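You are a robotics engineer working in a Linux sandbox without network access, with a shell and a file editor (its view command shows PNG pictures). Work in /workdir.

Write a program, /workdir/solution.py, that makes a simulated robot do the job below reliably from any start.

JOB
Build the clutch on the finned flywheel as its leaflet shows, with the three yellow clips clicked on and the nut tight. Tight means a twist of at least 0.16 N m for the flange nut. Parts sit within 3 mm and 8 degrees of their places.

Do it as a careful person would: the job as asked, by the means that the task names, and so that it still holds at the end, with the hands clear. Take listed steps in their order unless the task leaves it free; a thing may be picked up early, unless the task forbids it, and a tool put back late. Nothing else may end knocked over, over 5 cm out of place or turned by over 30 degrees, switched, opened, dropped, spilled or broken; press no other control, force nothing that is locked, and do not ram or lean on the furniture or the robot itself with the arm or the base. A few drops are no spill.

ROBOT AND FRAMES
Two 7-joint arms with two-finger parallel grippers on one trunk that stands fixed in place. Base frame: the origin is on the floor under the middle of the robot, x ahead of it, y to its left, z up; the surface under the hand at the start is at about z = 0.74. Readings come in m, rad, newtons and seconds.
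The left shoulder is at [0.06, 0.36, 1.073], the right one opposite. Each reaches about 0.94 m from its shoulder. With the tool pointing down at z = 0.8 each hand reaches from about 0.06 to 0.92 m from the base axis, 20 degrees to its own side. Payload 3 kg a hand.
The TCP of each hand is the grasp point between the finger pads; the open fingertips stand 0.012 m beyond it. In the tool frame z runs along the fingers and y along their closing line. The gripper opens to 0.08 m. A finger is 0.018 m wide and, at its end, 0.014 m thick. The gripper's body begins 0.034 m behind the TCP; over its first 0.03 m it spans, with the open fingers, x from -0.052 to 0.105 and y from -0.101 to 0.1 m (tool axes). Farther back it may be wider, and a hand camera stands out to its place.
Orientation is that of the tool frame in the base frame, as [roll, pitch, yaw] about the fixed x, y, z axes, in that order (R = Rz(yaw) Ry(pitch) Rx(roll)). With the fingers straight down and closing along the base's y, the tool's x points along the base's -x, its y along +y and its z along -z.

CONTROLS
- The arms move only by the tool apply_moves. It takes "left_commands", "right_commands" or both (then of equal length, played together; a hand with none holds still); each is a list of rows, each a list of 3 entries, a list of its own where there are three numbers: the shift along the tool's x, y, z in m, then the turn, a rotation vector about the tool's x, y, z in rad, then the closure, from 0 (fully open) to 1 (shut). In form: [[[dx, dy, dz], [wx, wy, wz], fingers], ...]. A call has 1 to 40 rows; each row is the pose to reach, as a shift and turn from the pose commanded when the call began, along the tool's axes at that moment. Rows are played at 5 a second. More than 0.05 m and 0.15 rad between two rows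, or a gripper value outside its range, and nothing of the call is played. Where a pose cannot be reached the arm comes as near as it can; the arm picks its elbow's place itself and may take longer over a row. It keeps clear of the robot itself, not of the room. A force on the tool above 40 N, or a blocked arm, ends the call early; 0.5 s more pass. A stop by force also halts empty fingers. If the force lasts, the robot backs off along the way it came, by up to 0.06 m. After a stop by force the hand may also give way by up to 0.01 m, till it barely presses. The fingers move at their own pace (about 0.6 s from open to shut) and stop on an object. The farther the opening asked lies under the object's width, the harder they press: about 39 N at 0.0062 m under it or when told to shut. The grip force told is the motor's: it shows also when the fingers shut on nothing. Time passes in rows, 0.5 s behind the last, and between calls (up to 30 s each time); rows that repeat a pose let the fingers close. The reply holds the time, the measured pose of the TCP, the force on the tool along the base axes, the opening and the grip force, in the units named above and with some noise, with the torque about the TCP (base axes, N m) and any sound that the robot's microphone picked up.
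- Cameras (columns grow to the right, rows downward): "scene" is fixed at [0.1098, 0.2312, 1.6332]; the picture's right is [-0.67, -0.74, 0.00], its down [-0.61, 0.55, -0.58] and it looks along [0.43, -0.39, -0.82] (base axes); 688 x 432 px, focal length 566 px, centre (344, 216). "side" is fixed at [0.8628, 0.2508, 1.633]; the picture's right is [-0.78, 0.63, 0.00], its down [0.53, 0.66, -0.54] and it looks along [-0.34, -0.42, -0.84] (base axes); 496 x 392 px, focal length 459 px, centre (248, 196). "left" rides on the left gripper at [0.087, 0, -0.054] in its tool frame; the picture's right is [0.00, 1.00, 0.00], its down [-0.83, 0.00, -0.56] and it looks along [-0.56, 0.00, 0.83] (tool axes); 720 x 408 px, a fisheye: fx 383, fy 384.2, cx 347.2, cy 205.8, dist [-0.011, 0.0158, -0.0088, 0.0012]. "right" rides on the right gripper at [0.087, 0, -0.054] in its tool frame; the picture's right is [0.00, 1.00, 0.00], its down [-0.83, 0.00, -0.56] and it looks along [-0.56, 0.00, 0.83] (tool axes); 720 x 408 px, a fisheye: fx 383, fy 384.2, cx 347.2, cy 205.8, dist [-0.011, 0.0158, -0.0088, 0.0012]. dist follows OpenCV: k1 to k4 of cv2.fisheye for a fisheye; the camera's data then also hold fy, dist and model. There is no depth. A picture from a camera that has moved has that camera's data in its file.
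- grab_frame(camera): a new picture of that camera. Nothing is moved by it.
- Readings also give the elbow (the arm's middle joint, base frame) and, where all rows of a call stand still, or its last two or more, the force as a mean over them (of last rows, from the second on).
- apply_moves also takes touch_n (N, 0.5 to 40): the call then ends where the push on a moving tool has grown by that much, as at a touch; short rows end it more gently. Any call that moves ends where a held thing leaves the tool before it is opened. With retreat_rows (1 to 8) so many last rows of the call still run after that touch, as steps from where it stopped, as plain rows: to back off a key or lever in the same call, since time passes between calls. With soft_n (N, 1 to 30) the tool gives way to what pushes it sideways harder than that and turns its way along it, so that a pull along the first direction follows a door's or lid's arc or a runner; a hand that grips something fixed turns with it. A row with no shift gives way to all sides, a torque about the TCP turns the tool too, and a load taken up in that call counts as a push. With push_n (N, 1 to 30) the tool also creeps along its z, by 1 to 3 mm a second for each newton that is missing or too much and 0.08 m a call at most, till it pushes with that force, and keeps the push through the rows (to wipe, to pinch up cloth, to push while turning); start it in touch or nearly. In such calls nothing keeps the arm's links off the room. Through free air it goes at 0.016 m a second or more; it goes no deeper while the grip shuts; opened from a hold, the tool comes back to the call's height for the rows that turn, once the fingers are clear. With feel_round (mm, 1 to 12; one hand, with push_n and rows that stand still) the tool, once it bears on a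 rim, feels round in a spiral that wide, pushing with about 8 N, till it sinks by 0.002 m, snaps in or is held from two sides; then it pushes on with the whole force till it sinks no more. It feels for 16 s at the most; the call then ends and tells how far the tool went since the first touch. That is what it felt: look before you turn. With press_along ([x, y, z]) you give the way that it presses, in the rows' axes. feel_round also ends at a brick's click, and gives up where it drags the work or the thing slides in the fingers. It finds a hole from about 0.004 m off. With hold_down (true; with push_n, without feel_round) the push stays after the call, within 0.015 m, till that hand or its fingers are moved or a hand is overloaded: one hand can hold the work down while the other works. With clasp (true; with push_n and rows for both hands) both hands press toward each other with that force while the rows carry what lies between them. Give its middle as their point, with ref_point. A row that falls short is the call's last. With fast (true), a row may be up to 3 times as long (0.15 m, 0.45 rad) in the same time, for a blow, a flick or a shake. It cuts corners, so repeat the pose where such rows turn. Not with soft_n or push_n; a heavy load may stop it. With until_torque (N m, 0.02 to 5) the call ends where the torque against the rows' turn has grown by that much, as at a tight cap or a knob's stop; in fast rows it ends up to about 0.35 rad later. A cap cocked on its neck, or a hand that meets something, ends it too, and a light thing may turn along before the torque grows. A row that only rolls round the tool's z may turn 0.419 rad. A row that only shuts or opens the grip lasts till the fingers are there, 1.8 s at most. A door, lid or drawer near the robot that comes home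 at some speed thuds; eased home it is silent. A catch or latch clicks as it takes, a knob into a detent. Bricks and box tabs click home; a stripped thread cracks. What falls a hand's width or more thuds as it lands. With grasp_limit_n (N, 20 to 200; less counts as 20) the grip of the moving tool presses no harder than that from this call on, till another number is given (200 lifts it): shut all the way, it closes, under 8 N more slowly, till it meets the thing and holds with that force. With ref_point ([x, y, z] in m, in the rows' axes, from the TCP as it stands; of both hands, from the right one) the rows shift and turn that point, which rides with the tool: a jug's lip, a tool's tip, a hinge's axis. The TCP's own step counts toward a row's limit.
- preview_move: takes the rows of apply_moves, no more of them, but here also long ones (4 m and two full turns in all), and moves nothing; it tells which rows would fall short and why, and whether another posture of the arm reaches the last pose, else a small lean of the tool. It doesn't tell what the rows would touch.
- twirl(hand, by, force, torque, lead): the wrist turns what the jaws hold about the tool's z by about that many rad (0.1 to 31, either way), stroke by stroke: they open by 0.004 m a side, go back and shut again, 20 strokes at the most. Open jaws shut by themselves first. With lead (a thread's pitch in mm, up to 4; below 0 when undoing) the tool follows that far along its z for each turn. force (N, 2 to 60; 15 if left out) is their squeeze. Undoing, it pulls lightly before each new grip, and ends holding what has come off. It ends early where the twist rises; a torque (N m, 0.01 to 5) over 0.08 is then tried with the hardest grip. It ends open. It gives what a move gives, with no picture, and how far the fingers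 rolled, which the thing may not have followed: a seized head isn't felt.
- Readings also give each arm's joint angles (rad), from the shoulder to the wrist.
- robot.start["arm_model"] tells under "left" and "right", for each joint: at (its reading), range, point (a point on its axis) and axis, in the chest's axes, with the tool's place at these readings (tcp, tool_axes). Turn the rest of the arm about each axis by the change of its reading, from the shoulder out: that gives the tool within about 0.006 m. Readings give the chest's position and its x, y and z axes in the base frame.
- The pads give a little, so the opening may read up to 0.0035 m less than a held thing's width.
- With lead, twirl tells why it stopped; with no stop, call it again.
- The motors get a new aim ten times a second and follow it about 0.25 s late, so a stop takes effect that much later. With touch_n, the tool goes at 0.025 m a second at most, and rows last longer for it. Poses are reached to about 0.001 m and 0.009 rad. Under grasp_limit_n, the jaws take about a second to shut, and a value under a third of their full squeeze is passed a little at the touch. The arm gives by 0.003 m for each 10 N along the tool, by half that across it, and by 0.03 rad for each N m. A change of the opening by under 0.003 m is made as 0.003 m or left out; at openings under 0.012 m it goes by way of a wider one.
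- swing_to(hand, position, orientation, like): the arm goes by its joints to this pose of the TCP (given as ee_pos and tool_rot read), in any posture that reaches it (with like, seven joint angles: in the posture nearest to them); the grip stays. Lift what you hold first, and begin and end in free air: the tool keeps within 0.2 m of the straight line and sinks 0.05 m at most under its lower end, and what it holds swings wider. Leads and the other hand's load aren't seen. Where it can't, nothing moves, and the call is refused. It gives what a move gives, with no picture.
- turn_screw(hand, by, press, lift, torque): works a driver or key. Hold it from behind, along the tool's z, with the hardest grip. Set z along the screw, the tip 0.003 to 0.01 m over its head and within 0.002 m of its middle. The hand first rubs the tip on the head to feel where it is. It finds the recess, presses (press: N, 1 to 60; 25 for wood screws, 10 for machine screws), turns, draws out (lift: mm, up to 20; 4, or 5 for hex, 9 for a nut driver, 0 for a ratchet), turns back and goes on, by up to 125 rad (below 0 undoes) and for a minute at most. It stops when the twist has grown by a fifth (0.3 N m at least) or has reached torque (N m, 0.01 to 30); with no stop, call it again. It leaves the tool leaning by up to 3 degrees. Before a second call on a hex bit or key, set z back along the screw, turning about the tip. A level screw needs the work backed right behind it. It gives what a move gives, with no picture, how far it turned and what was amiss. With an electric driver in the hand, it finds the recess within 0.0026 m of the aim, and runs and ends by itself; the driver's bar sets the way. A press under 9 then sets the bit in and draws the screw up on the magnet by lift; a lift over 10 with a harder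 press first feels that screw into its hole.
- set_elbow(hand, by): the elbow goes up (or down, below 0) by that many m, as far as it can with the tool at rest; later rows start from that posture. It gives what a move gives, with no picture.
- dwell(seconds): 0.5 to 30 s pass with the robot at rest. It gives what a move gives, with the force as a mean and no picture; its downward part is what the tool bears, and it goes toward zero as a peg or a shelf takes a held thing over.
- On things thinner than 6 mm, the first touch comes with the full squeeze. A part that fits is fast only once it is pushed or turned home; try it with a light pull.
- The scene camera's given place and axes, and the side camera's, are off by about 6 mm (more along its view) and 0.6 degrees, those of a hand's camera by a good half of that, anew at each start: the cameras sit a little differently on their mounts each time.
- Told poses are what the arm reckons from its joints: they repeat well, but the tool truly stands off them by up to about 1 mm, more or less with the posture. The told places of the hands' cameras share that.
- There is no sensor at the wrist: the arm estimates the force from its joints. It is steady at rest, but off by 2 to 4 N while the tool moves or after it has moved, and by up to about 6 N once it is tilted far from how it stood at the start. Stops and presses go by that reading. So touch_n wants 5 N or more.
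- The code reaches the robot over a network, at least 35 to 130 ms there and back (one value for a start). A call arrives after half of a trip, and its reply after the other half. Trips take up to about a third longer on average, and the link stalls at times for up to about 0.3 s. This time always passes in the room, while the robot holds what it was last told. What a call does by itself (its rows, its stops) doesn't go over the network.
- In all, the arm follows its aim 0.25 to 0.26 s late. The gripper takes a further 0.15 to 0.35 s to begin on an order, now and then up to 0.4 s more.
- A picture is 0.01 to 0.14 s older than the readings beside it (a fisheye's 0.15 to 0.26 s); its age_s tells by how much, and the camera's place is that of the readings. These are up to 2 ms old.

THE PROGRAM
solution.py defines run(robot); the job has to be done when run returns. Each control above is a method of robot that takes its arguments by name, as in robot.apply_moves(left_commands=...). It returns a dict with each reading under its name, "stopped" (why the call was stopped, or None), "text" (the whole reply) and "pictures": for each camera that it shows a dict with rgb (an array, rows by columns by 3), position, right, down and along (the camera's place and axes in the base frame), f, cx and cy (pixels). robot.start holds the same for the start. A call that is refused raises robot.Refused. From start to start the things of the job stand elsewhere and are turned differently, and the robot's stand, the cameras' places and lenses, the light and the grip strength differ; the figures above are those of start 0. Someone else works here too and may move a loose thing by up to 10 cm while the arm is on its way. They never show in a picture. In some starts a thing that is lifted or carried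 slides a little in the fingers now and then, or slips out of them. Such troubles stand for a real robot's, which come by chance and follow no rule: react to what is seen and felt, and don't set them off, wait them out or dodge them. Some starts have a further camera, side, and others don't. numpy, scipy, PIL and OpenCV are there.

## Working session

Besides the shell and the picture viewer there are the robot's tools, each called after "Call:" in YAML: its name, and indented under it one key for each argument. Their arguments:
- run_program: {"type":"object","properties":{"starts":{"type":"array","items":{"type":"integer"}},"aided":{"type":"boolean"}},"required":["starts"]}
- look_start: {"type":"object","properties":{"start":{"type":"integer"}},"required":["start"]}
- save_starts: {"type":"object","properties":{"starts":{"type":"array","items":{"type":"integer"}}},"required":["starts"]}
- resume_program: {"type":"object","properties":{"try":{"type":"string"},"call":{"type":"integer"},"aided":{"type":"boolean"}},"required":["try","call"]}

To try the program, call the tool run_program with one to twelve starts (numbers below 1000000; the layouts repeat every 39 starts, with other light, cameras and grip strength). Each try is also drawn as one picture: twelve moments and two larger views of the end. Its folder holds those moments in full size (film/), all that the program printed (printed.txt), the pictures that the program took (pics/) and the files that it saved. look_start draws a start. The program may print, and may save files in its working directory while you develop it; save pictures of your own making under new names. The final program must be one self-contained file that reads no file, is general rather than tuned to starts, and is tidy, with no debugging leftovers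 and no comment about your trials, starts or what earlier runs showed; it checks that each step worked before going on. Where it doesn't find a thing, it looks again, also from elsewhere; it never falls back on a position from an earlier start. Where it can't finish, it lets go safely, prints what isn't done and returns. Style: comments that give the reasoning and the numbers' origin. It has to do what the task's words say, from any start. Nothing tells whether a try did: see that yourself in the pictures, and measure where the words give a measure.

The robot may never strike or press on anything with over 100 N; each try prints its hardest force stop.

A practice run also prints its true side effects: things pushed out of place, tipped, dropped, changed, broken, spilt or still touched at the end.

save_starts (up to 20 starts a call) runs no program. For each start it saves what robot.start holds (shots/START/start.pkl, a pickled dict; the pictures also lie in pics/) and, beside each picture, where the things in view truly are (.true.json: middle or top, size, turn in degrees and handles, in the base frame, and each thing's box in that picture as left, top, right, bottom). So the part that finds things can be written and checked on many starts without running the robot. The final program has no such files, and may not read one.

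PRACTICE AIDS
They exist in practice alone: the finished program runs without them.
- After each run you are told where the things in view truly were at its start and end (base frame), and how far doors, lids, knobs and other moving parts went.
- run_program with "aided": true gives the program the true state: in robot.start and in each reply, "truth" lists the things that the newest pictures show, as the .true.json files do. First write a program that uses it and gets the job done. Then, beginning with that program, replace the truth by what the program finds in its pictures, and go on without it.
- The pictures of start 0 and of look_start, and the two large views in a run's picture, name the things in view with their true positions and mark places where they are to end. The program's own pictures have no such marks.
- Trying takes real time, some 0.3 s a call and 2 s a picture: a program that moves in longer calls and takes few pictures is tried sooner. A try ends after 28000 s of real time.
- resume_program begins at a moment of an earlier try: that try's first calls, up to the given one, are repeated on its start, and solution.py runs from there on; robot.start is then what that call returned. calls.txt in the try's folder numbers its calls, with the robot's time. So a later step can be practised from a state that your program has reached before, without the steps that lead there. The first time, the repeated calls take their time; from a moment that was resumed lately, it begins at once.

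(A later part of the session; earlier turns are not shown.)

View /workdir/tmp/m.png

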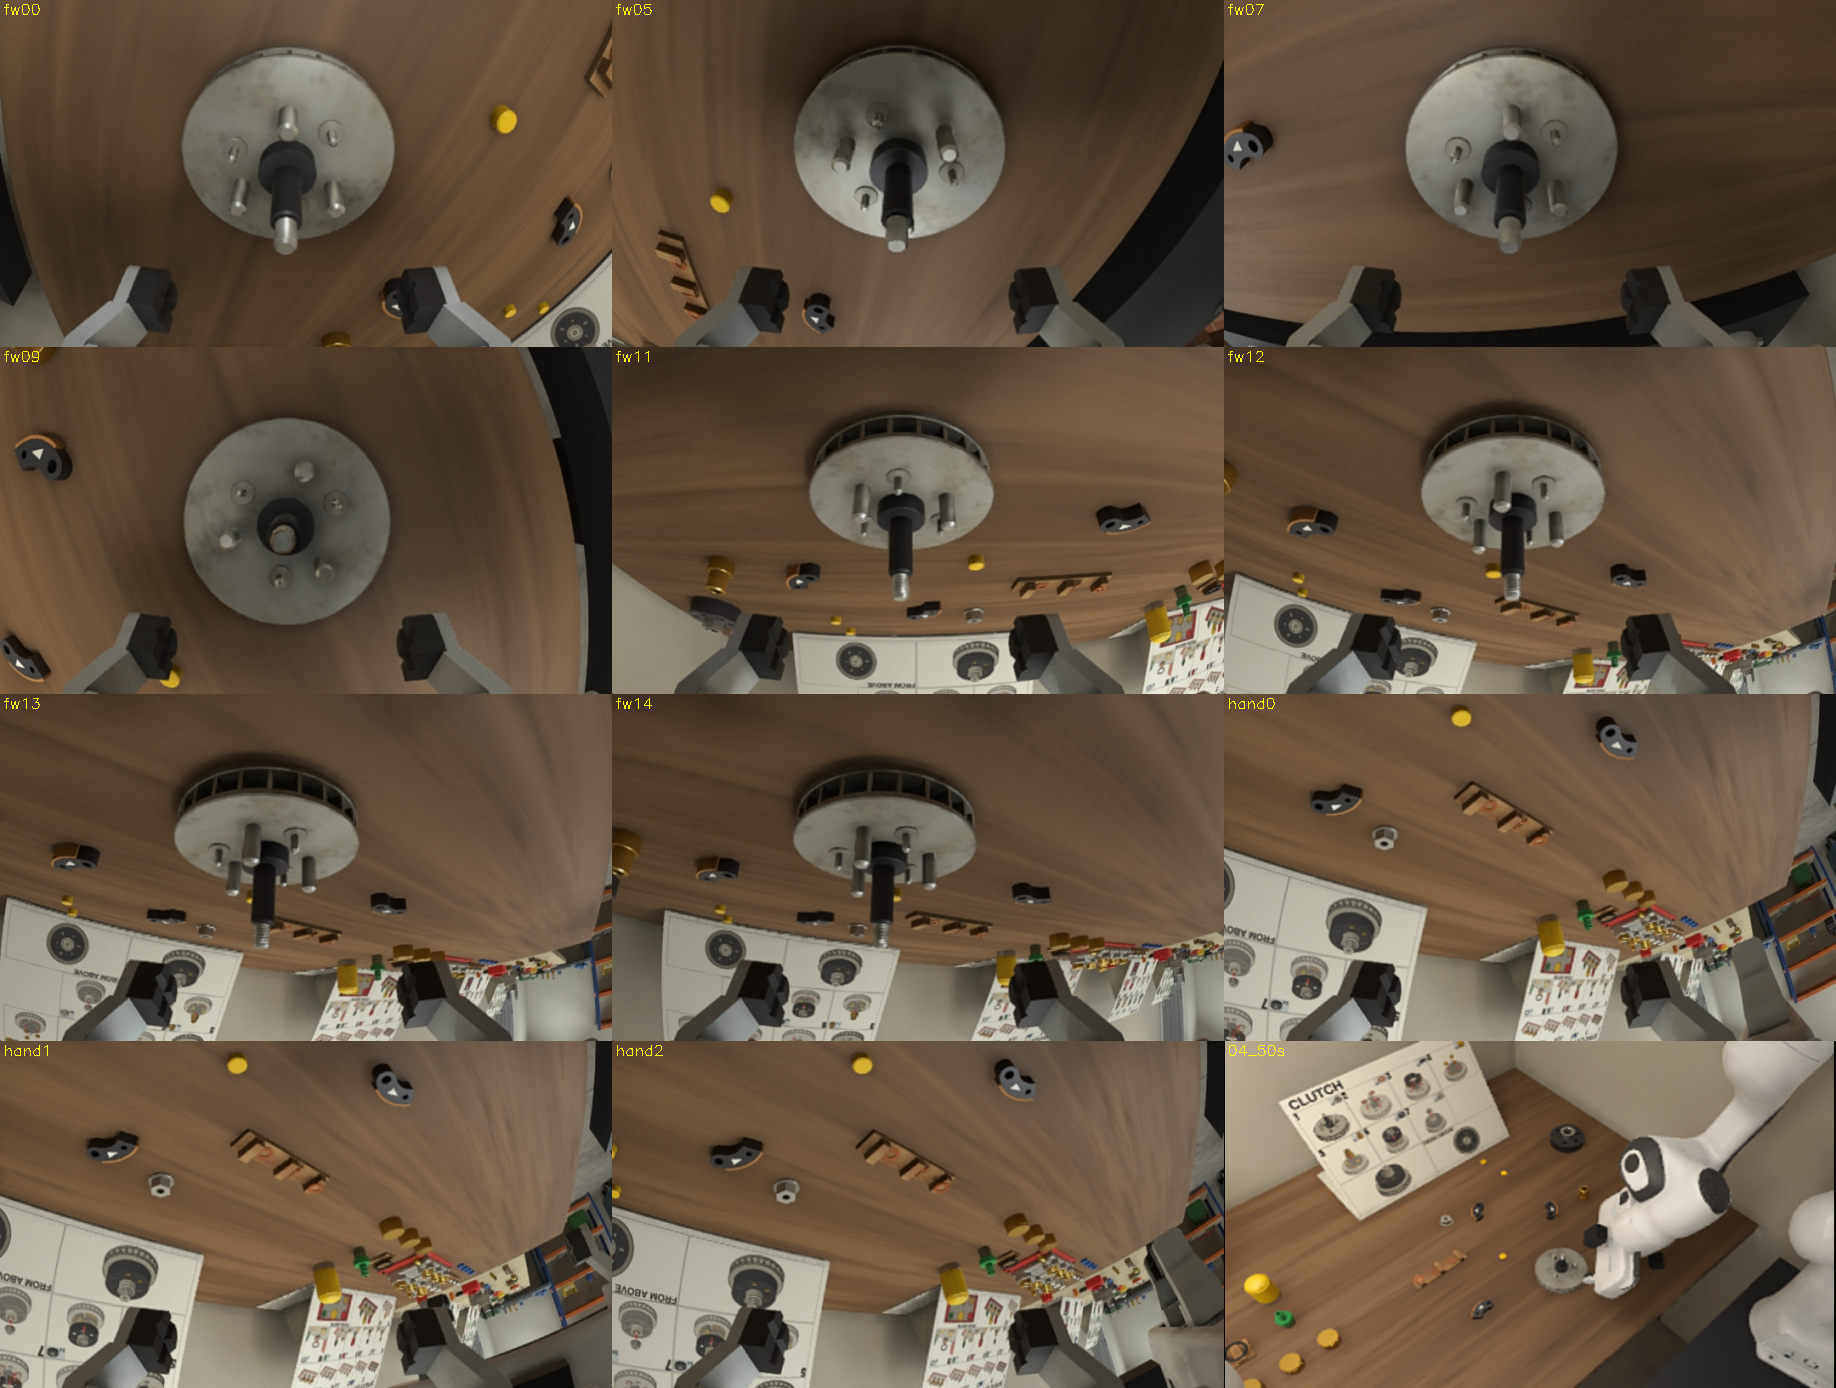

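```bash
cd /workdir; cat > dev/geo.py <<'E'
import numpy as np, cv2, pickle
from scipy.spatial.transform import Rotation as Rot
from scipy.optimize import least_squares
from scipy.ndimage import map_coordinates
class View:
    def __init__(s,f):
        d=pickle.load(open(f,'rb')); p=d['pic']; s.d=d
        s.rgb=p['rgb']; s.img=cv2.GaussianBlur(p['rgb'].astype(np.float32),(0,0),0.6)
        s.pos=np.array(p['position']); s.ax=np.array([p['right'],p['down'],p['along']]).T
        s.f=np.array([p['f'],p['fy']]); s.c=np.array([p['cx'],p['cy']]); s.k=p['dist']
    def pose(s,m):
        return s.pos+s.ax@m[:3], s.ax@Rot.from_rotvec(m[3:6]).as_matrix()
    def proj(s,P,m):
        o,A=s.pose(m); q=(np.asarray(P)-o)@A
        r=np.hypot(q[...,0],q[...,1])+1e-12; t=np.arctan2(r,q[...,2]); t2=t*t; k=s.k
        td=t*(1+t2*(k[0]+t2*(k[1]+t2*(k[2]+t2*k[3]))))
        f=s.f*(1+m[6]) if len(m)>6 else s.f
        return q[...,:2]*(td/r)[...,None]*f+s.c
    def ray(s,uv,m):
        o,A=s.pose(m); x=(np.asarray(uv,float)-s.c)/s.f; td=np.linalg.norm(x,axis=-1)+1e-12; t=td.copy(); k=s.k
        for _ in range(5):
            t2=t*t; t=td/(1+t2*(k[0]+t2*(k[1]+t2*(k[2]+t2*k[3]))))
        d=np.concatenate([x*(np.sin(t)/td)[...,None],np.cos(t)[...,None]],-1)
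        return o,d@A.T
    def plane(s,uv,z,m):
        o,d=s.ray(uv,m); return o+d*((z-o[2])/d[...,2])[...,None]
    def rect(s,c,z,half,res,m):
        g=np.arange(-half,half+res/2,res)
        X,Y=np.meshgrid(g,-g); P=np.stack([c[0]+X,c[1]+Y,np.full_like(X,z)],-1)
        uv=s.proj(P,m).astype(np.float32)
        return cv2.remap(s.rgb,uv[...,0],uv[...,1],cv2.INTER_CUBIC)
    def edges(s,P,N,m,w,pol=0):
        uv=s.proj(P,m); 
        T=N
        t=s.proj(P+1e-4*T,m)-uv; t/=np.linalg.norm(t,axis=1,keepdims=True)
        n=np.stack([t[:,1],-t[:,0]],1)
        o=np.arange(-w-1,w+1.01,0.5)
        q=uv[:,None]+o[None,:,None]*n[:,None]
        prof=cv2.remap(s.img,q[...,0].astype(np.float32),q[...,1].astype(np.float32),cv2.INTER_CUBIC)
        g=np.linalg.norm(prof[:,2:]-prof[:,:-2],axis=2); oo=o[1:-1]
        i=np.argmax(g[:,1:-1],1)+1; r=np.arange(len(i))
        a,b,c=g[r,i-1],g[r,i],g[r,i+1]
        off=oo[i]+0.5*np.clip(0.5*(a-c)/(a-2*b+c-1e-9),-1,1)
        ok=(b>6)&(b>=a)&(b>=c)
        return uv+off[:,None]*n,n,ok,b
def circ(c,r,z,a):
    return np.stack([c[0]+r*np.cos(a),c[1]+r*np.sin(a),np.full_like(a,z)],1), np.stack([-np.sin(a),np.cos(a),0*a],1)
def sil(c,r,z0,z1,cam,n=6):
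    d=cam[:2]-np.asarray(c[:2]); az=np.arctan2(d[1],d[0]); h=np.arccos(min(1,r/np.linalg.norm(d)))
    P=[];T=[]
    for a in(az+h,az-h):
        for z in np.linspace(z0,z1,n): P.append([c[0]+r*np.cos(a),c[1]+r*np.sin(a),z]);T.append([0,0,1.])
    return np.array(P),np.array(T)
def fit(views,model,x0,free,ws=(8,4,2,2,1.5),sig=None):
    x=dict(x0)
    for w in ws:
        obs=[]
        for v in views:
            P,T=model(x,v); obs.append(v.edges(P,T,mount(x),w))
        def res(p):
            y=dict(x); y.update(zip(free,p)); out=[]
            for v,(q,n,ok,b) in zip(views,obs):
                P,T=model(y,v); out.append((((v.proj(P,mount(y))-q)*n).sum(1))[ok])
            return np.concatenate(out)
        r=least_squares(res,[x[k] for k in free],loss='cauchy',f_scale=max(0.3,w/5),x_scale=1e-3)
        x.update(zip(free,r.x))
    e=res(r.x); print('n',len(e),'med',np.median(abs(e)))
    return x
def mount(x): return np.array([x['m%d'%i] for i in range(7)])
def draw(v,P,m,c,half=130,sc=3):
    u=v.proj(np.array([c]),m)[0]; x0,y0=int(u[0]-half),int(u[1]-half)
    M=np.array([[sc,0,-x0*sc],[0,sc,-y0*sc]],float)
    im=cv2.warpAffine(v.rgb[:,:,::-1],M,(2*half*sc,2*half*sc),flags=cv2.INTER_CUBIC)
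    im=(255*(im/255.)**0.7).astype(np.uint8)
    for q in v.proj(P,m):
        cv2.circle(im,(int(round((q[0]-x0)*sc*16)),int(round((q[1]-y0)*sc*16))),16,(0,0,255),-1,cv2.LINE_AA,4)
    return im
E
cat > tmp/f1.py <<'E'
import sys; sys.path.insert(0,'dev')
from geo import *
V=[View('runs/005_start0/fw%02d.pkl'%i) for i in range(15)]
def model(x,v):
    return circ((x['x'],x['y']),x['R'],x['z'],np.linspace(0,2*np.pi,90,endpoint=False))
x={'m%d'%i:0. for i in range(7)}; x.update(x=0.431,y=-0.136,z=0.76,R=0.05,m1=0.002)
x=fit(V,model,x,['x','y','z','R']+['m%d'%i for i in range(6)],ws=(15,10,6,3,2,2))
print({k:round(v,5) for k,v in x.items()})
pickle.dump(x,open('tmp/x0.pkl','wb'))
m=mount(x)
ims=[draw(V[i],model(x,V[i])[0],m,(x['x'],x['y'],0.775),150,2) for i in (0,9,13)]
r=[cv2.resize(V[i].rect((x['x'],x['y']),x['z'],0.06,0.0002,m)[:,:,::-1],(600,600)) for i in (8,9,10)]
cv2.imwrite('tmp/m.png',np.vstack([np.hstack(ims),np.hstack(r)]))
E
python3 tmp/f1.py
```

```text
n 1269 med 0.3474130113427033
{'m0': np.float64(0.00344), 'm1': np.float64(-0.00111), 'm2': np.float64(-0.00045), 'm3': np.float64(0.00854), 'm4': np.float64(0.0038), 'm5': np.float64(0.00467), 'm6': 0.0, 'x': np.float64(0.43094), 'y': np.float64(-0.13602), 'z': np.float64(0.759), 'R': np.float64(0.05014)}
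```

View /workdir/tmp/m.png

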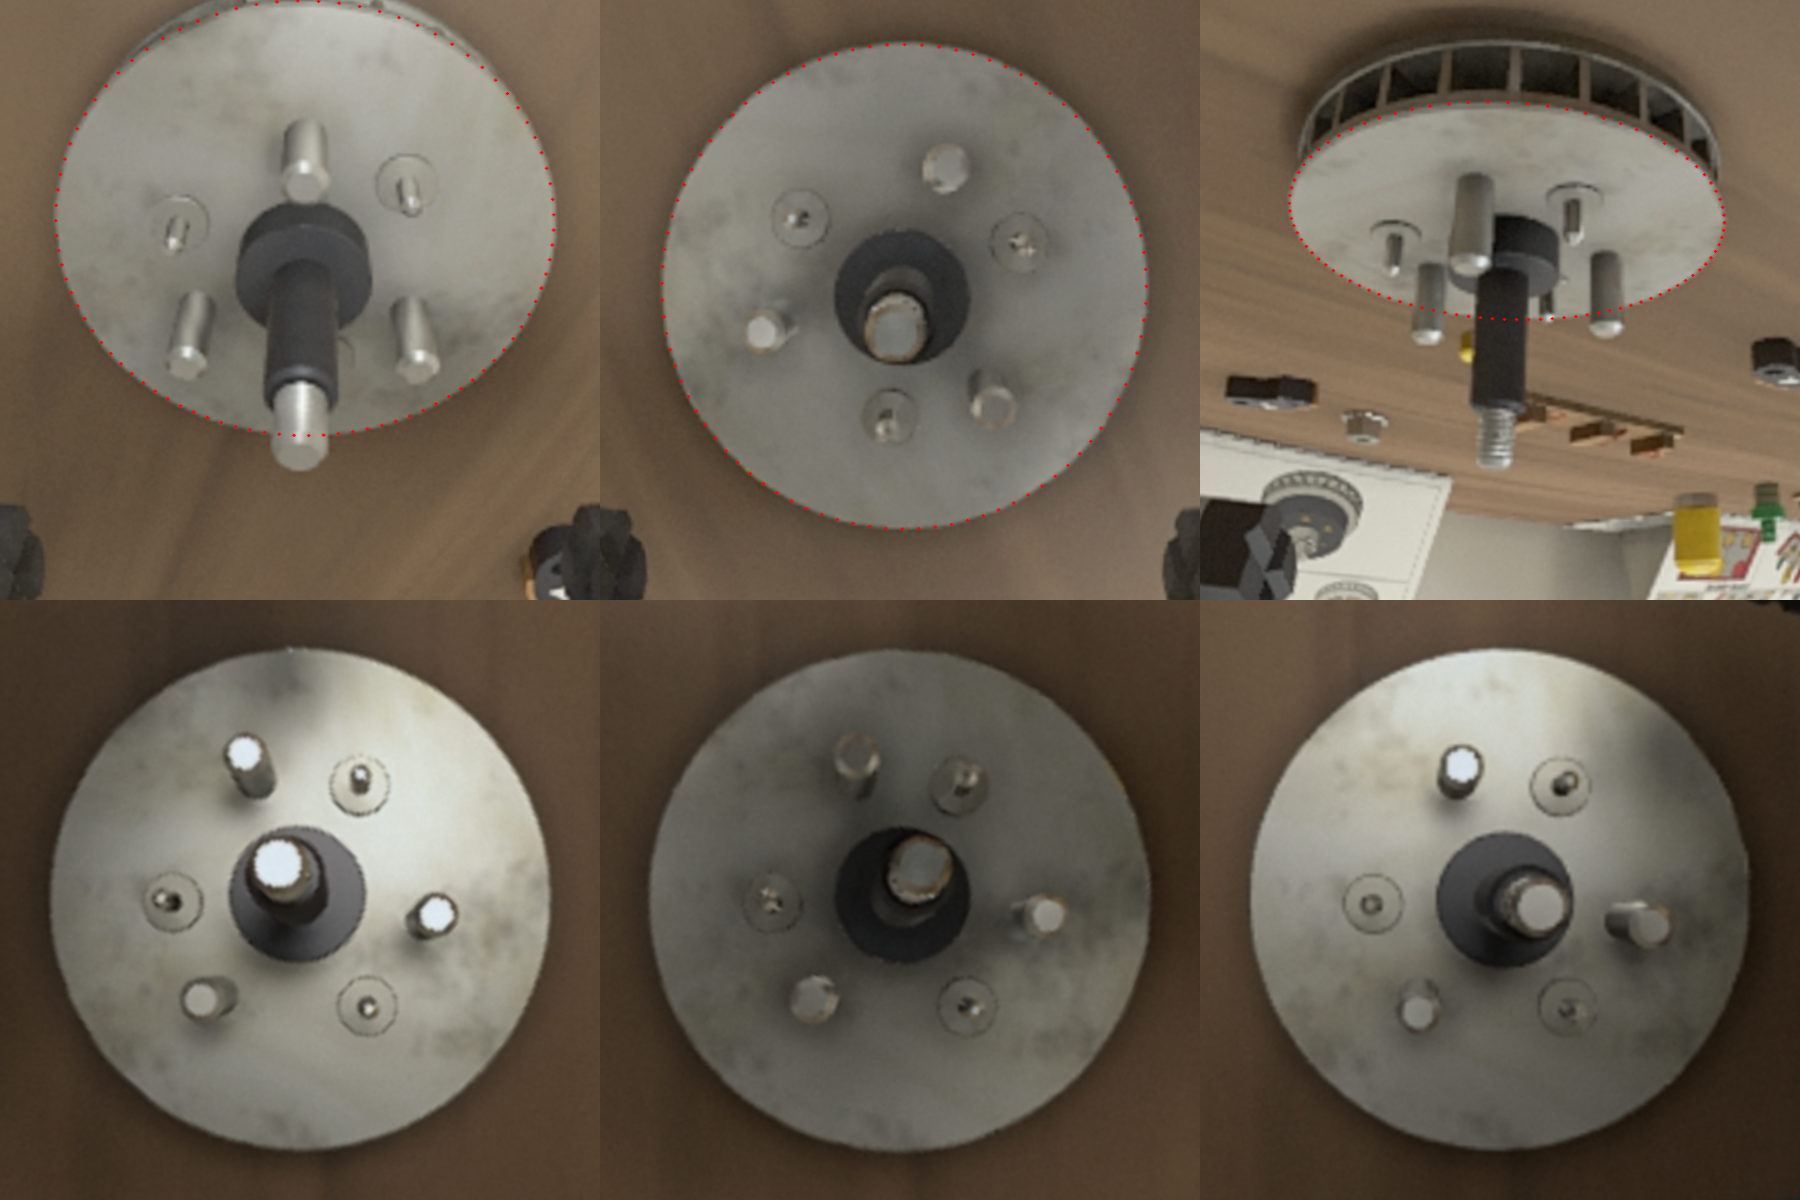

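```bash
cd /workdir; cat >> dev/geo.py <<'E'
def upright(v,c,m,half,z0,z1,res=0.0001,grid=0.005,zbase=0.74):
    o,_=v.pose(m); d=o[:2]-np.array(c[:2]); d/=np.linalg.norm(d); t=np.array([-d[1],d[0]])
    S,Z=np.meshgrid(np.arange(-half,half,res),np.arange(z1,z0,-res))
    P=np.stack([c[0]+S*t[0],c[1]+S*t[1],Z],-1); uv=v.proj(P,m).astype(np.float32)
    im=cv2.remap(v.rgb[:,:,::-1].copy(),uv[...,0],uv[...,1],cv2.INTER_CUBIC)
    im=(255*(im/255.)**0.65).astype(np.uint8)
    for z in np.arange(zbase,z1,grid):
        r=int(round((z1-z)/res)); cv2.line(im,(0,r),(25,r),(0,0,255),1); cv2.line(im,(im.shape[1]//2-4,r),(im.shape[1]//2+4,r),(0,0,255),1); cv2.putText(im,'%d'%round((z-zbase)*1000),(0,r-2),0,0.4,(0,255,255),1)
    for s in np.arange(-0.05,0.05,0.005):
        cc=int(round((s+half)/res)); cv2.line(im,(cc,0),(cc,12),(0,0,255),1)
    return im
E
cat > tmp/f2.py <<'E'
import sys; sys.path.insert(0,'dev')
from geo import *
V=[View('runs/005_start0/fw%02d.pkl'%i) for i in range(15)]
x=pickle.load(open('tmp/x0.pkl','rb')); m=mount(x); c=np.array([x['x'],x['y']])
def at(r,a): return c+r*np.array([np.cos(np.radians(a)),np.sin(np.radians(a))])
ims=[upright(V[14],c,m,0.02,0.738,0.818),upright(V[13],at(0.026,230),m,0.012,0.738,0.818),upright(V[14],at(0.026,110),m,0.012,0.738,0.818),upright(V[14],at(0.0255,182),m,0.012,0.738,0.818),upright(V[11],at(0.0255,182),m,0.012,0.738,0.818),upright(V[14],at(0.0503,190),m,0.012,0.738,0.818)]
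cv2.imwrite('tmp/m.png',np.hstack(ims))
E
python3 tmp/f2.py
```

```text
(no output)
```

View /workdir/tmp/m.png

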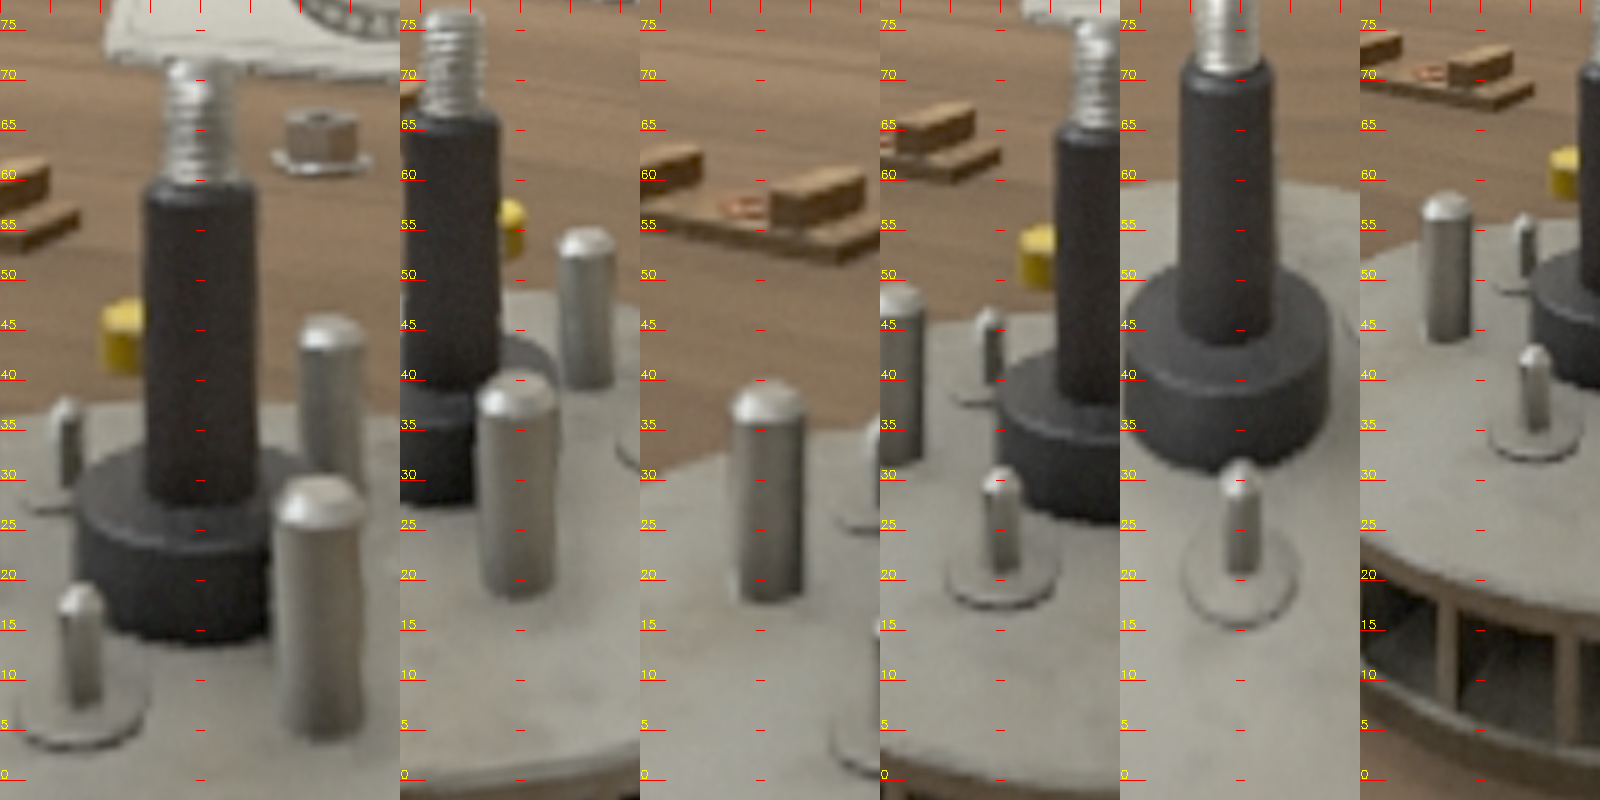

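```bash
cd /workdir; cat > tmp/f3.py <<'E'
import sys; sys.path.insert(0,'dev')
from geo import *
V=[View('runs/005_start0/fw%02d.pkl'%i) for i in range(15)]
for i,v in enumerate(V): v.i=i
x=pickle.load(open('tmp/x0.pkl','rb'))
x.update(yaw=np.radians(-10),pr=0.026,prad=0.0038,ph=0.018,gr=0.0255,ga=np.radians(72),grad=0.002,padr=0.006,padh=0.002,cr=0.0125,ch=0.010,sr=0.0058,sh=0.040,tr=0.0037,th=0.052,pt=0.0195,ptr=0.0025)
for i in range(15):
    for a in 'xyz': x[f'o{a}{i}']=0.
def hidden(P,cam,c,z):
    # shaft, collar
    h=np.zeros(len(P),bool)
    for r,z0,z1 in((0.0135,0,0.0105),(0.007,0,0.053)):
        for zz in np.arange(z0,z1,0.001)+z:
            s=(zz-P[:,2])/(cam[2]-P[:,2]); q=P[:,:2]+s[:,None]*(cam[:2]-P[:,:2])
            h|=(s>0.001)&(np.linalg.norm(q-c,axis=1)<r)
    return h
def model(x,v):
    cam=v.pos+v.ax@mount(x)[:3]; c=np.array([x['x']+x[f'ox{v.i}'],x['y']+x[f'oy{v.i}']]); z=x['z']+x[f'oz{v.i}']
    az=np.arctan2(cam[1]-c[1],cam[0]-c[0]); L=[]
    steep=np.linalg.norm(cam[:2]-c)<0.04
    L.append(circ(c,x['R'],z,az+np.linspace(1.2,2*np.pi-1.2,60)))
    if not steep:
      for k in range(3):
        a=x['yaw']+k*2*np.pi/3; p=c+x['pr']*np.array([np.cos(a),np.sin(a)])
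        L.append(sil(p,x['prad'],z+0.003,z+0.016,cam))
        azp=np.arctan2(cam[1]-p[1],cam[0]-p[0])
        L.append(circ(p,x['prad'],z,azp+np.linspace(-1,1,5)))
        L.append(circ(p,x['ptr'],z+x['pt'],azp+np.pi+np.linspace(-.5,.5,3)))
        a+=x['ga']; p=c+x['gr']*np.array([np.cos(a),np.sin(a)])
        L.append(sil(p,x['grad'],z+0.004,z+0.009,cam,3))
    L.append(circ(c,x['cr'],z+x['ch'],az+np.r_[np.linspace(1.8,2.5,5),-np.linspace(1.8,2.5,5)]))
    if not steep: L.append(circ(c,x['cr'],z,az+np.linspace(-1.2,1.2,12)))
    P=np.vstack([l[0] for l in L]);T=np.vstack([l[1] for l in L])
    if not hasattr(v,'keep'): v.keep=~hidden(P,cam,c,z)
    P,T=P[v.keep],T[v.keep]
    if not steep:
        L=[(P,T),sil(c,x['sr'],z+0.022,z+0.038,cam),sil(c,x['tr'],z+0.044,z+0.05,cam,3),circ(c,0.003,z+x['th'],az+np.pi+np.linspace(-.5,.5,3))]
        P=np.vstack([l[0] for l in L]);T=np.vstack([l[1] for l in L])
    return P,T
g=['x','y','z','R','yaw','pr','prad','gr','ga','grad','cr','ch','sr','tr','th','pt']+['m%d'%i for i in range(6)]
x=fit(V,model,x,g,ws=(3,2,2))
print({k:round(float(x[k]),5) for k in g})
g2=g[3:16]+['m3','m4','m5']+[f'o{a}{i}' for i in range(15) for a in 'xyz']
x=fit(V,model,x,g2,ws=(1.5,1.5))
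print({k:round(float(x[k]),5) for k in g},np.degrees(x['yaw']),np.degrees(x['ga']))
print(np.round([[x[f'o{a}{i}']*1000 for i in range(15)] for a in 'xyz'],2))
pickle.dump(x,open('tmp/x1.pkl','wb'))
m=mount(x)
ims=[draw(V[i],model(x,V[i])[0],m,(x['x'],x['y'],0.775),100,3) for i in (0,3,13)]
cv2.imwrite('tmp/m.png',np.hstack(ims))
E
python3 tmp/f3.py
cat > tmp/f4.py <<'E'
import sys; sys.path.insert(0,'dev')
from geo import *
x=pickle.load(open('tmp/x1.pkl','rb')); m=mount(x)
def grid(im,half,res):
    im=(255*(im[:,:,::-1]/255.)**0.65).astype(np.uint8).copy()
    for s in np.arange(-0.05,0.05,0.005):
        for t in np.arange(-0.05,0.05,0.005):
            cv2.circle(im,(int(round((s+half)/res)),int(round((t+half)/res))),1,(0,0,255),-1)
    return im
ims=[grid(View(f).rect((0.563,-0.233),0.7517,0.03,0.0001,m),0.03,0.0001) for f in ('runs/004_start0/shoe1.pkl','runs/005_start0/shoe1.pkl','runs/005_start0/shoe2.pkl')]
cv2.imwrite('tmp/m2.png',np.hstack(ims))
E
python3 tmp/f4.py
```

```text
n 1936 med 0.3306994710838734
{'x': 0.43097, 'y': -0.13598, 'z': 0.75971, 'R': 0.05003, 'yaw': -0.17638, 'pr': 0.02533, 'prad': 0.00388, 'gr': 0.02533, 'ga': 1.26472, 'grad': 0.00181, 'cr': 0.01271, 'ch': 0.00973, 'sr': 0.00581, 'tr': 0.00398, 'th': 0.05254, 'pt': 0.01962, 'm0': 0.00358, 'm1': -0.00322, 'm2': -0.00116, 'm3': -0.00422, 'm4': 0.00346, 'm5': 0.00315}
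n 1906 med 0.2338153715794556
{'x': 0.43097, 'y': -0.13598, 'z': 0.75971, 'R': 0.04693, 'yaw': -0.17601, 'pr': 0.02378, 'prad': 0.00366, 'gr': 0.02379, 'ga': 1.26167, 'grad': 0.00173, 'cr': 0.01195, 'ch': 0.00904, 'sr': 0.00547, 'tr': 0.00365, 'th': 0.04915, 'pt': 0.01821, 'm0': 0.00358, 'm1': -0.00322, 'm2': -0.00116, 'm3': -0.00465, 'm4': 0.00225, 'm5': 0.0045} -10.084664201219374 72.28836696465345
[[-1.77 -4.06 -5.09 -4.22 -1.75  1.04  3.84  4.87  0.63 -0.53 -1.03 -8.95
  -6.55 -7.47 -8.61]
 [ 4.98  3.    0.06 -2.86 -4.69 -4.75 -3.56 -0.64 -0.55 -0.95  0.14  0.
  -5.75 -5.47 -4.38]
 [ 8.28  7.83  8.06  7.76  7.65  7.89  8.19  8.31  9.43  9.75  9.63  6.49
   6.6   4.91  4.79]]
```

View /workdir/tmp/m2.png

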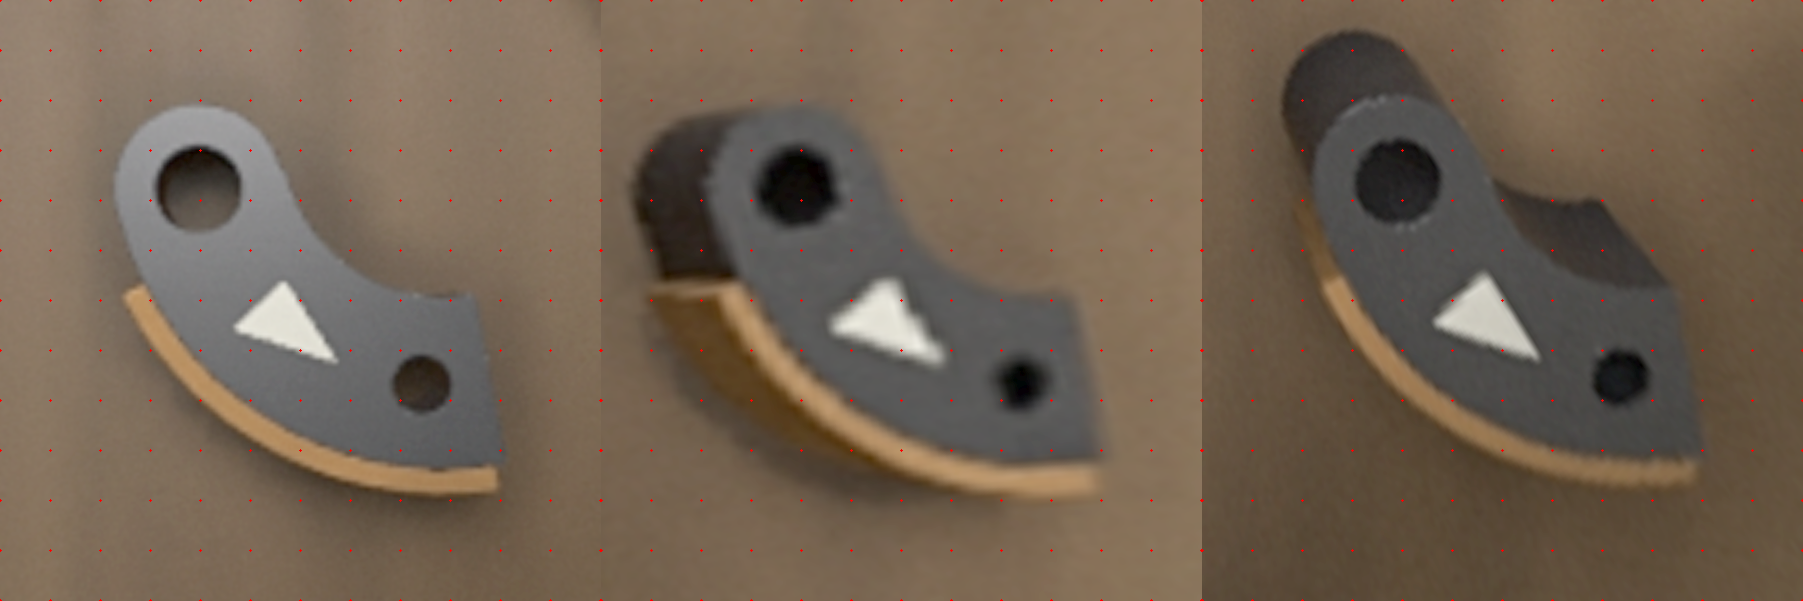

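```bash
cd /workdir; cat > tmp/f5.py <<'E'
import sys; sys.path.insert(0,'dev')
from geo import *
x1=pickle.load(open('tmp/x1.pkl','rb')); base={k:x1[k] for k in x1 if k[0]=='m'}; base.update(m3=-0.00422,m4=0.00346,m5=0.00315); m=mount(base)
pickle.dump(base,open('tmp/mount0.pkl','wb'))
def vs(n): return [View(f'runs/005_start0/{n}{k}.pkl') for k in range(3)]+[View(f'runs/004_start0/{n}{k}.pkl') for k in range(2)]
full=np.linspace(0,2*np.pi,40,endpoint=False)
def cat(L): return np.vstack([l[0] for l in L]),np.vstack([l[1] for l in L])
def az(v,c): return np.arctan2(v.pos[1]-c[1],v.pos[0]-c[0])
def steep(v,c): return np.linalg.norm(v.pos[:2]-c)<0.04
def bush(x,v):
    c=(x['x'],x['y']); L=[circ(c,x['ri'],x['zt'],full),circ(c,x['ro'],x['zt'],az(v,c)+np.linspace(1.7,4.58,20))]
    if not steep(v,c): L+=[sil(c,x['rs'],0.759,0.768,v.pos+v.ax@m[:3]),sil(c,x['rb'],0.742,0.752,v.pos+v.ax@m[:3]),circ(c,x['rb'],x['zb'],az(v,c)+np.linspace(-1.3,1.3,12))]
    return cat(L)
def drum(x,v):
    c=(x['x'],x['y']); L=[circ(c,x['ri'],x['zt'],full),circ(c,x['ro'],x['zt'],full),circ(c,x['R'],x['zr'],az(v,c)+np.linspace(1.4,4.88,40))]
    for k in range(6):
        a=x['yaw']+k*np.pi/3
        if steep(v,c) or np.cos(a-az(v,c))>-0.2: L.append(circ((c[0]+x['hr']*np.cos(a),c[1]+x['hr']*np.sin(a)),x['hrad'],x['zr'],full[::3]))
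    return cat(L)
def hexa(c,af,yaw,z):
    P=[];T=[]
    for k in range(6):
        a=yaw+k*np.pi/3; n=np.array([np.cos(a),np.sin(a)]); t=np.array([-n[1],n[0]])
        for s in np.linspace(-.2,.2,5): P.append([*(np.array(c)+n*af/2+t*s*af),z]);T.append([*t,0])
    return np.array(P),np.array(T)
def nut(x,v):
    c=(x['x'],x['y']); return cat([circ(c,x['ri'],x['zt'],full[::2]),hexa(c,x['af'],x['yaw'],x['zt']),circ(c,x['R'],x['zf'],az(v,c)+np.r_[np.linspace(1.0,1.9,6),-np.linspace(1.0,1.9,6)])])
def clip(x,v):
    c=(x['x'],x['y']); L=[circ(c,x['R'],x['zt'],az(v,c)+np.linspace(1.6,4.68,20))]
    if not steep(v,c): L+=[sil(c,x['R'],0.742,0.747,v.pos+v.ax@m[:3],3),circ(c,x['R'],x['zb'],az(v,c)+np.linspace(-1.3,1.3,12))]
    return cat(L)
def shim(x,v):
    c=(x['x'],x['y']); a=az(v,c); return cat([circ(c,x['R'],x['zt'],a+np.linspace(1.6,4.68,20)),circ(c,x['ri'],x['zt'],a+np.linspace(-1.5,1.5,12)),circ(c,x['R'],x['zb'],a+np.linspace(-1.3,1.3,12))])
ims=[]
for n,mod,p in (('bush',bush,dict(x=.549,y=-.318,ri=.0063,ro=.010,zt=.772,rs=.010,rb=.0135,zb=.756)),
  ('drum',drum,dict(x=.708,y=-.422,ri=.0105,ro=.016,zt=.779,R=.041,zr=.765,yaw=np.radians(5),hr=.027,hrad=.0055)),
  ('nut',nut,dict(x=.691,y=-.046,ri=.004,zt=.754,af=.018,yaw=0.,R=.013,zf=.742)),
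  ('clip',clip,dict(x=.72,y=-.232,R=.007,zt=.749,zb=.74)),('shim',shim,dict(x=.595,y=.086,R=.0085,ri=.0047,zt=.757,zb=.755))):
    V=vs(n); x=fit(V,mod,{**base,**p},list(p),ws=(5,3,2,2)); print(n,{k:round(float(x[k]),5) for k in p})
    ims.append(cv2.resize(draw(V[0],mod(x,V[0])[0],m,(x['x'],x['y'],x['zt']-0.008),*((130,2) if n=='drum' else (65,4))),(380,380)))
cv2.imwrite('tmp/m.png',np.hstack(ims))
# shoe in its own frame
v=View('runs/004_start0/shoe1.pkl')
def at(x,r,a): return np.array([x['x']+r*np.cos(a+x['yaw']),x['y']+r*np.sin(a+x['yaw'])])
def line(a,b,z,n=6):
    t=(b-a)/np.linalg.norm(b-a); s=np.linspace(.2,.8,n)[:,None]
    return np.c_[a+s*(b-a),np.full(n,z)],np.tile([*t,0],(n,1))
def shoe(x,v):
    z=0.7517;c=at(x,0,0); y=x['yaw']; T=[at(x,x[f'tr{i}'],x[f'ta{i}']) for i in range(3)]
    return cat([circ(at(x,0.02535,0),x['h1'],z,full),circ(at(x,x['gr'],x['ga']),x['h2'],z,full),circ(at(x,0.02535,0),x['boss'],z,y+np.linspace(-3,0,20)),
     circ(c,x['ri'],z,y+np.linspace(0.1,1.4,20)),circ(c,x['ro'],z,y+np.linspace(0.0,1.4,20)),circ(c,x['rl'],z,y+np.linspace(0.3,1.4,20)),
     line(at(x,.017,x['ta']),at(x,.034,x['ta']),z),line(at(x,.0338,x['la0']),at(x,.0363,x['la0']),z,2),line(at(x,.0338,x['la1']),at(x,.0363,x['la1']),z,2)]+[line(T[i],T[i-1],z) for i in range(3)])
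c=np.array([.563+.0145,-.233+.0175])
def pol(u,w):
    d=np.array([.533+u*1e-4,-.203-w*1e-4])-c; return np.linalg.norm(d),(np.arctan2(d[1],d[0])-np.radians(194))%(2*np.pi)
p=dict(x=c[0],y=c[1],yaw=np.radians(194),h1=.0043,h2=.003,gr=.0254,ga=1.25,boss=.0084,ri=.017,ro=.0338,rl=.0363,ta=np.radians(86),la0=np.radians(14),la1=np.radians(84.5))
for i,q in enumerate(((234,326),(284,281),(338,364))): p[f'tr{i}'],p[f'ta{i}']=pol(*q)
x=fit([v],shoe,{**base,**p},list(p),ws=(3,2,2,1.5)); print({k:round(float(x[k]),5) for k in p})
for i in range(3): print(x[f'tr{i}']*np.array([np.cos(x[f'ta{i}']),np.sin(x[f'ta{i}'])])*1000)
E
python3 tmp/f5.py
```

```text
n 356 med 0.5469918728761021
bush {'x': 0.54852, 'y': -0.31742, 'ri': 0.00637, 'ro': 0.01021, 'zt': 0.77048, 'rs': 0.01035, 'rb': 0.01402, 'zb': 0.75219}Traceback (most recent call last):
  File "/workdir/tmp/f5.py", line 39, in <module>
    V=vs(n); x=fit(V,mod,{**base,**p},list(p),ws=(5,3,2,2)); print(n,{k:round(float(x[k]),5) for k in p})
               ~~~^^^^^^^^^^^^^^^^^^^^^^^^^^^^^^^^^^^^^^^^^
  File "/workdir/dev/geo.py", line 65, in fit
    r=least_squares(res,[x[k] for k in free],loss='cauchy',f_scale=max(0.3,w/5),x_scale=1e-3)
    return func(*args, **kwargs)
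    result = trf(vector_fun.fun, vector_fun.jac, x0, f0, J0, lb, ub, ftol, xtol,
                 gtol, max_nfev, x_scale, loss_function, tr_solver,
                 tr_options.copy(), verbose, callback=callback_wrapped)
    return trf_no_bounds(
        fun, jac, x0, f0, J0, ftol, xtol, gtol, max_nfev, x_scale,
        loss_function, tr_solver, tr_options, verbose, callback=callback)
    f_new = fun(x_new)
    self._update_fun()
    ~~~~~~~~~~~~~~~~^^
    self.f = self.fun_wrapped(xp_copy(self.x))
             ~~~~~~~~~~~~~~~~^^^^^^^^^^^^^^^^^
    return np.atleast_1d(self.fun(x))
                         ~~~~~~~~^^^
    return self.f(x, *self.args, **self.kwargs)
           ~~~~~~^^^^^^^^^^^^^^^^^^^^^^^^^^^^^^
  File "/workdir/dev/geo.py", line 63, in res
    P,T=model(y,v); out.append((((v.proj(P,mount(y))-q)*n).sum(1))[ok])
                                  ~~~~~~~~~~~~~~~~~~^~
ValueError: operands could not be broadcast together with shapes (176,2) (162,2) 
```

View /workdir/tmp/m.png

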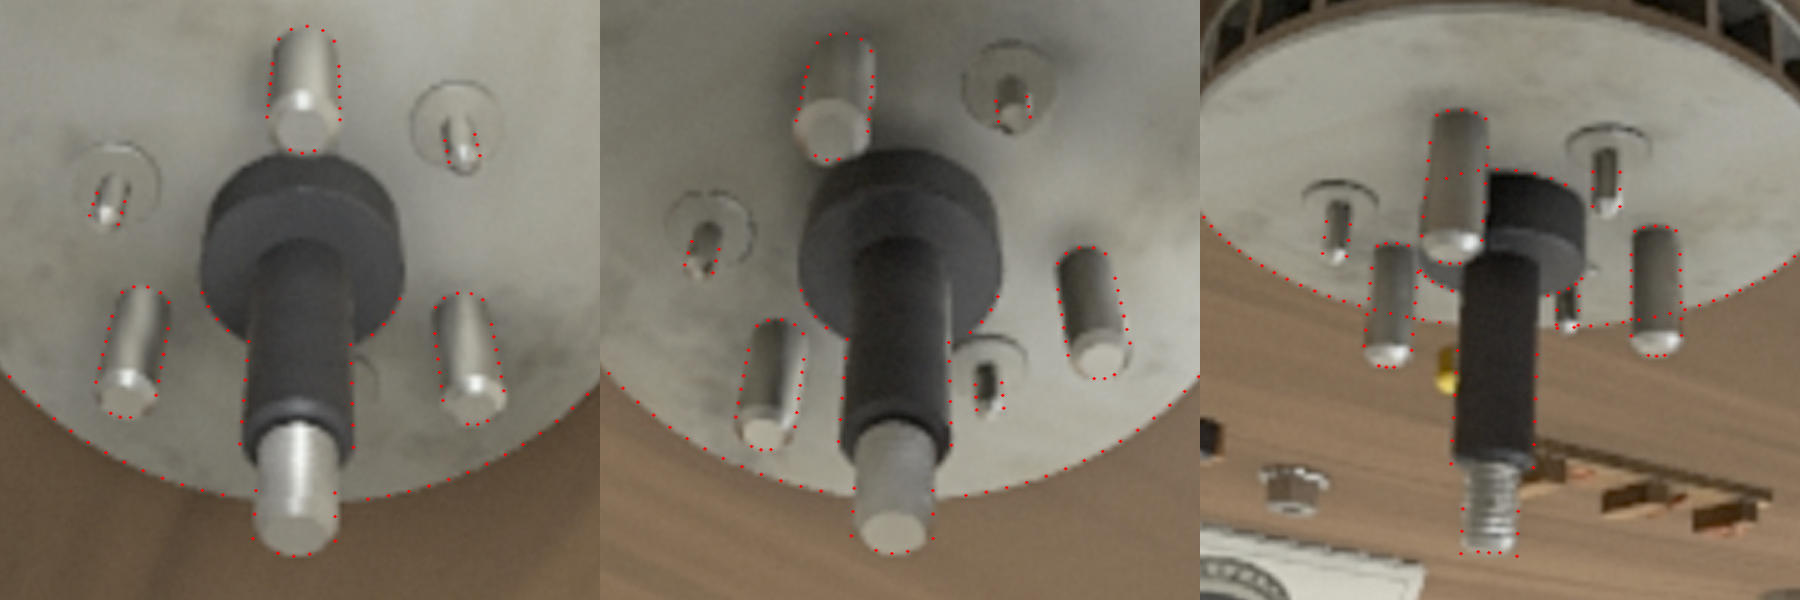

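```bash
cd /workdir; sed -i 's/np.cos(a-az(v,c))>-0.2/np.cos(k*np.pi\/3+0.087-az(v,(.708,-.422)))>-0.2/' tmp/f5.py; python3 tmp/f5.py 2>&1 | tail -20
```

```text
n 356 med 0.5469918728761021
bush {'x': 0.54852, 'y': -0.31742, 'ri': 0.00637, 'ro': 0.01021, 'zt': 0.77048, 'rs': 0.01035, 'rb': 0.01402, 'zb': 0.75219}
n 352 med 0.4820139141691612
drum {'x': 0.70757, 'y': -0.42124, 'ri': 0.01124, 'ro': 0.0171, 'zt': 0.77663, 'R': 0.04106, 'zr': 0.7631, 'yaw': 0.08244, 'hr': 0.02784, 'hrad': 0.00549}
n 280 med 0.3671587068207982
nut {'x': 0.69084, 'y': -0.0459, 'ri': 0.0042, 'zt': 0.75336, 'af': 0.01915, 'yaw': 0.00244, 'R': 0.01344, 'zf': 0.74176}
n 165 med 0.3870471785146463
clip {'x': 0.72029, 'y': -0.23161, 'R': 0.00685, 'zt': 0.74741, 'zb': 0.73946}
n 192 med 0.45867858349753554
shim {'x': 0.59486, 'y': 0.08601, 'R': 0.00838, 'ri': 0.00441, 'zt': 0.75553, 'zb': 0.75545}
n 184 med 0.1291993863625801
{'x': 0.57746, 'y': -0.21608, 'yaw': 3.36778, 'h1': 0.00437, 'h2': 0.00292, 'gr': 0.02526, 'ga': 1.25124, 'boss': 0.00836, 'ri': 0.01658, 'ro': 0.03382, 'rl': 0.03611, 'ta': 1.52954, 'la0': 0.2412, 'la1': 1.49044, 'tr0': 0.02888, 'ta0': 0.51716, 'tr1': 0.02186, 'ta1': 0.51831, 'tr2': 0.02553, 'ta2': 0.91803}
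[25.10285857 14.2783475 ]
[18.98955328 10.83001843]
[15.50649687 20.28107446]
```

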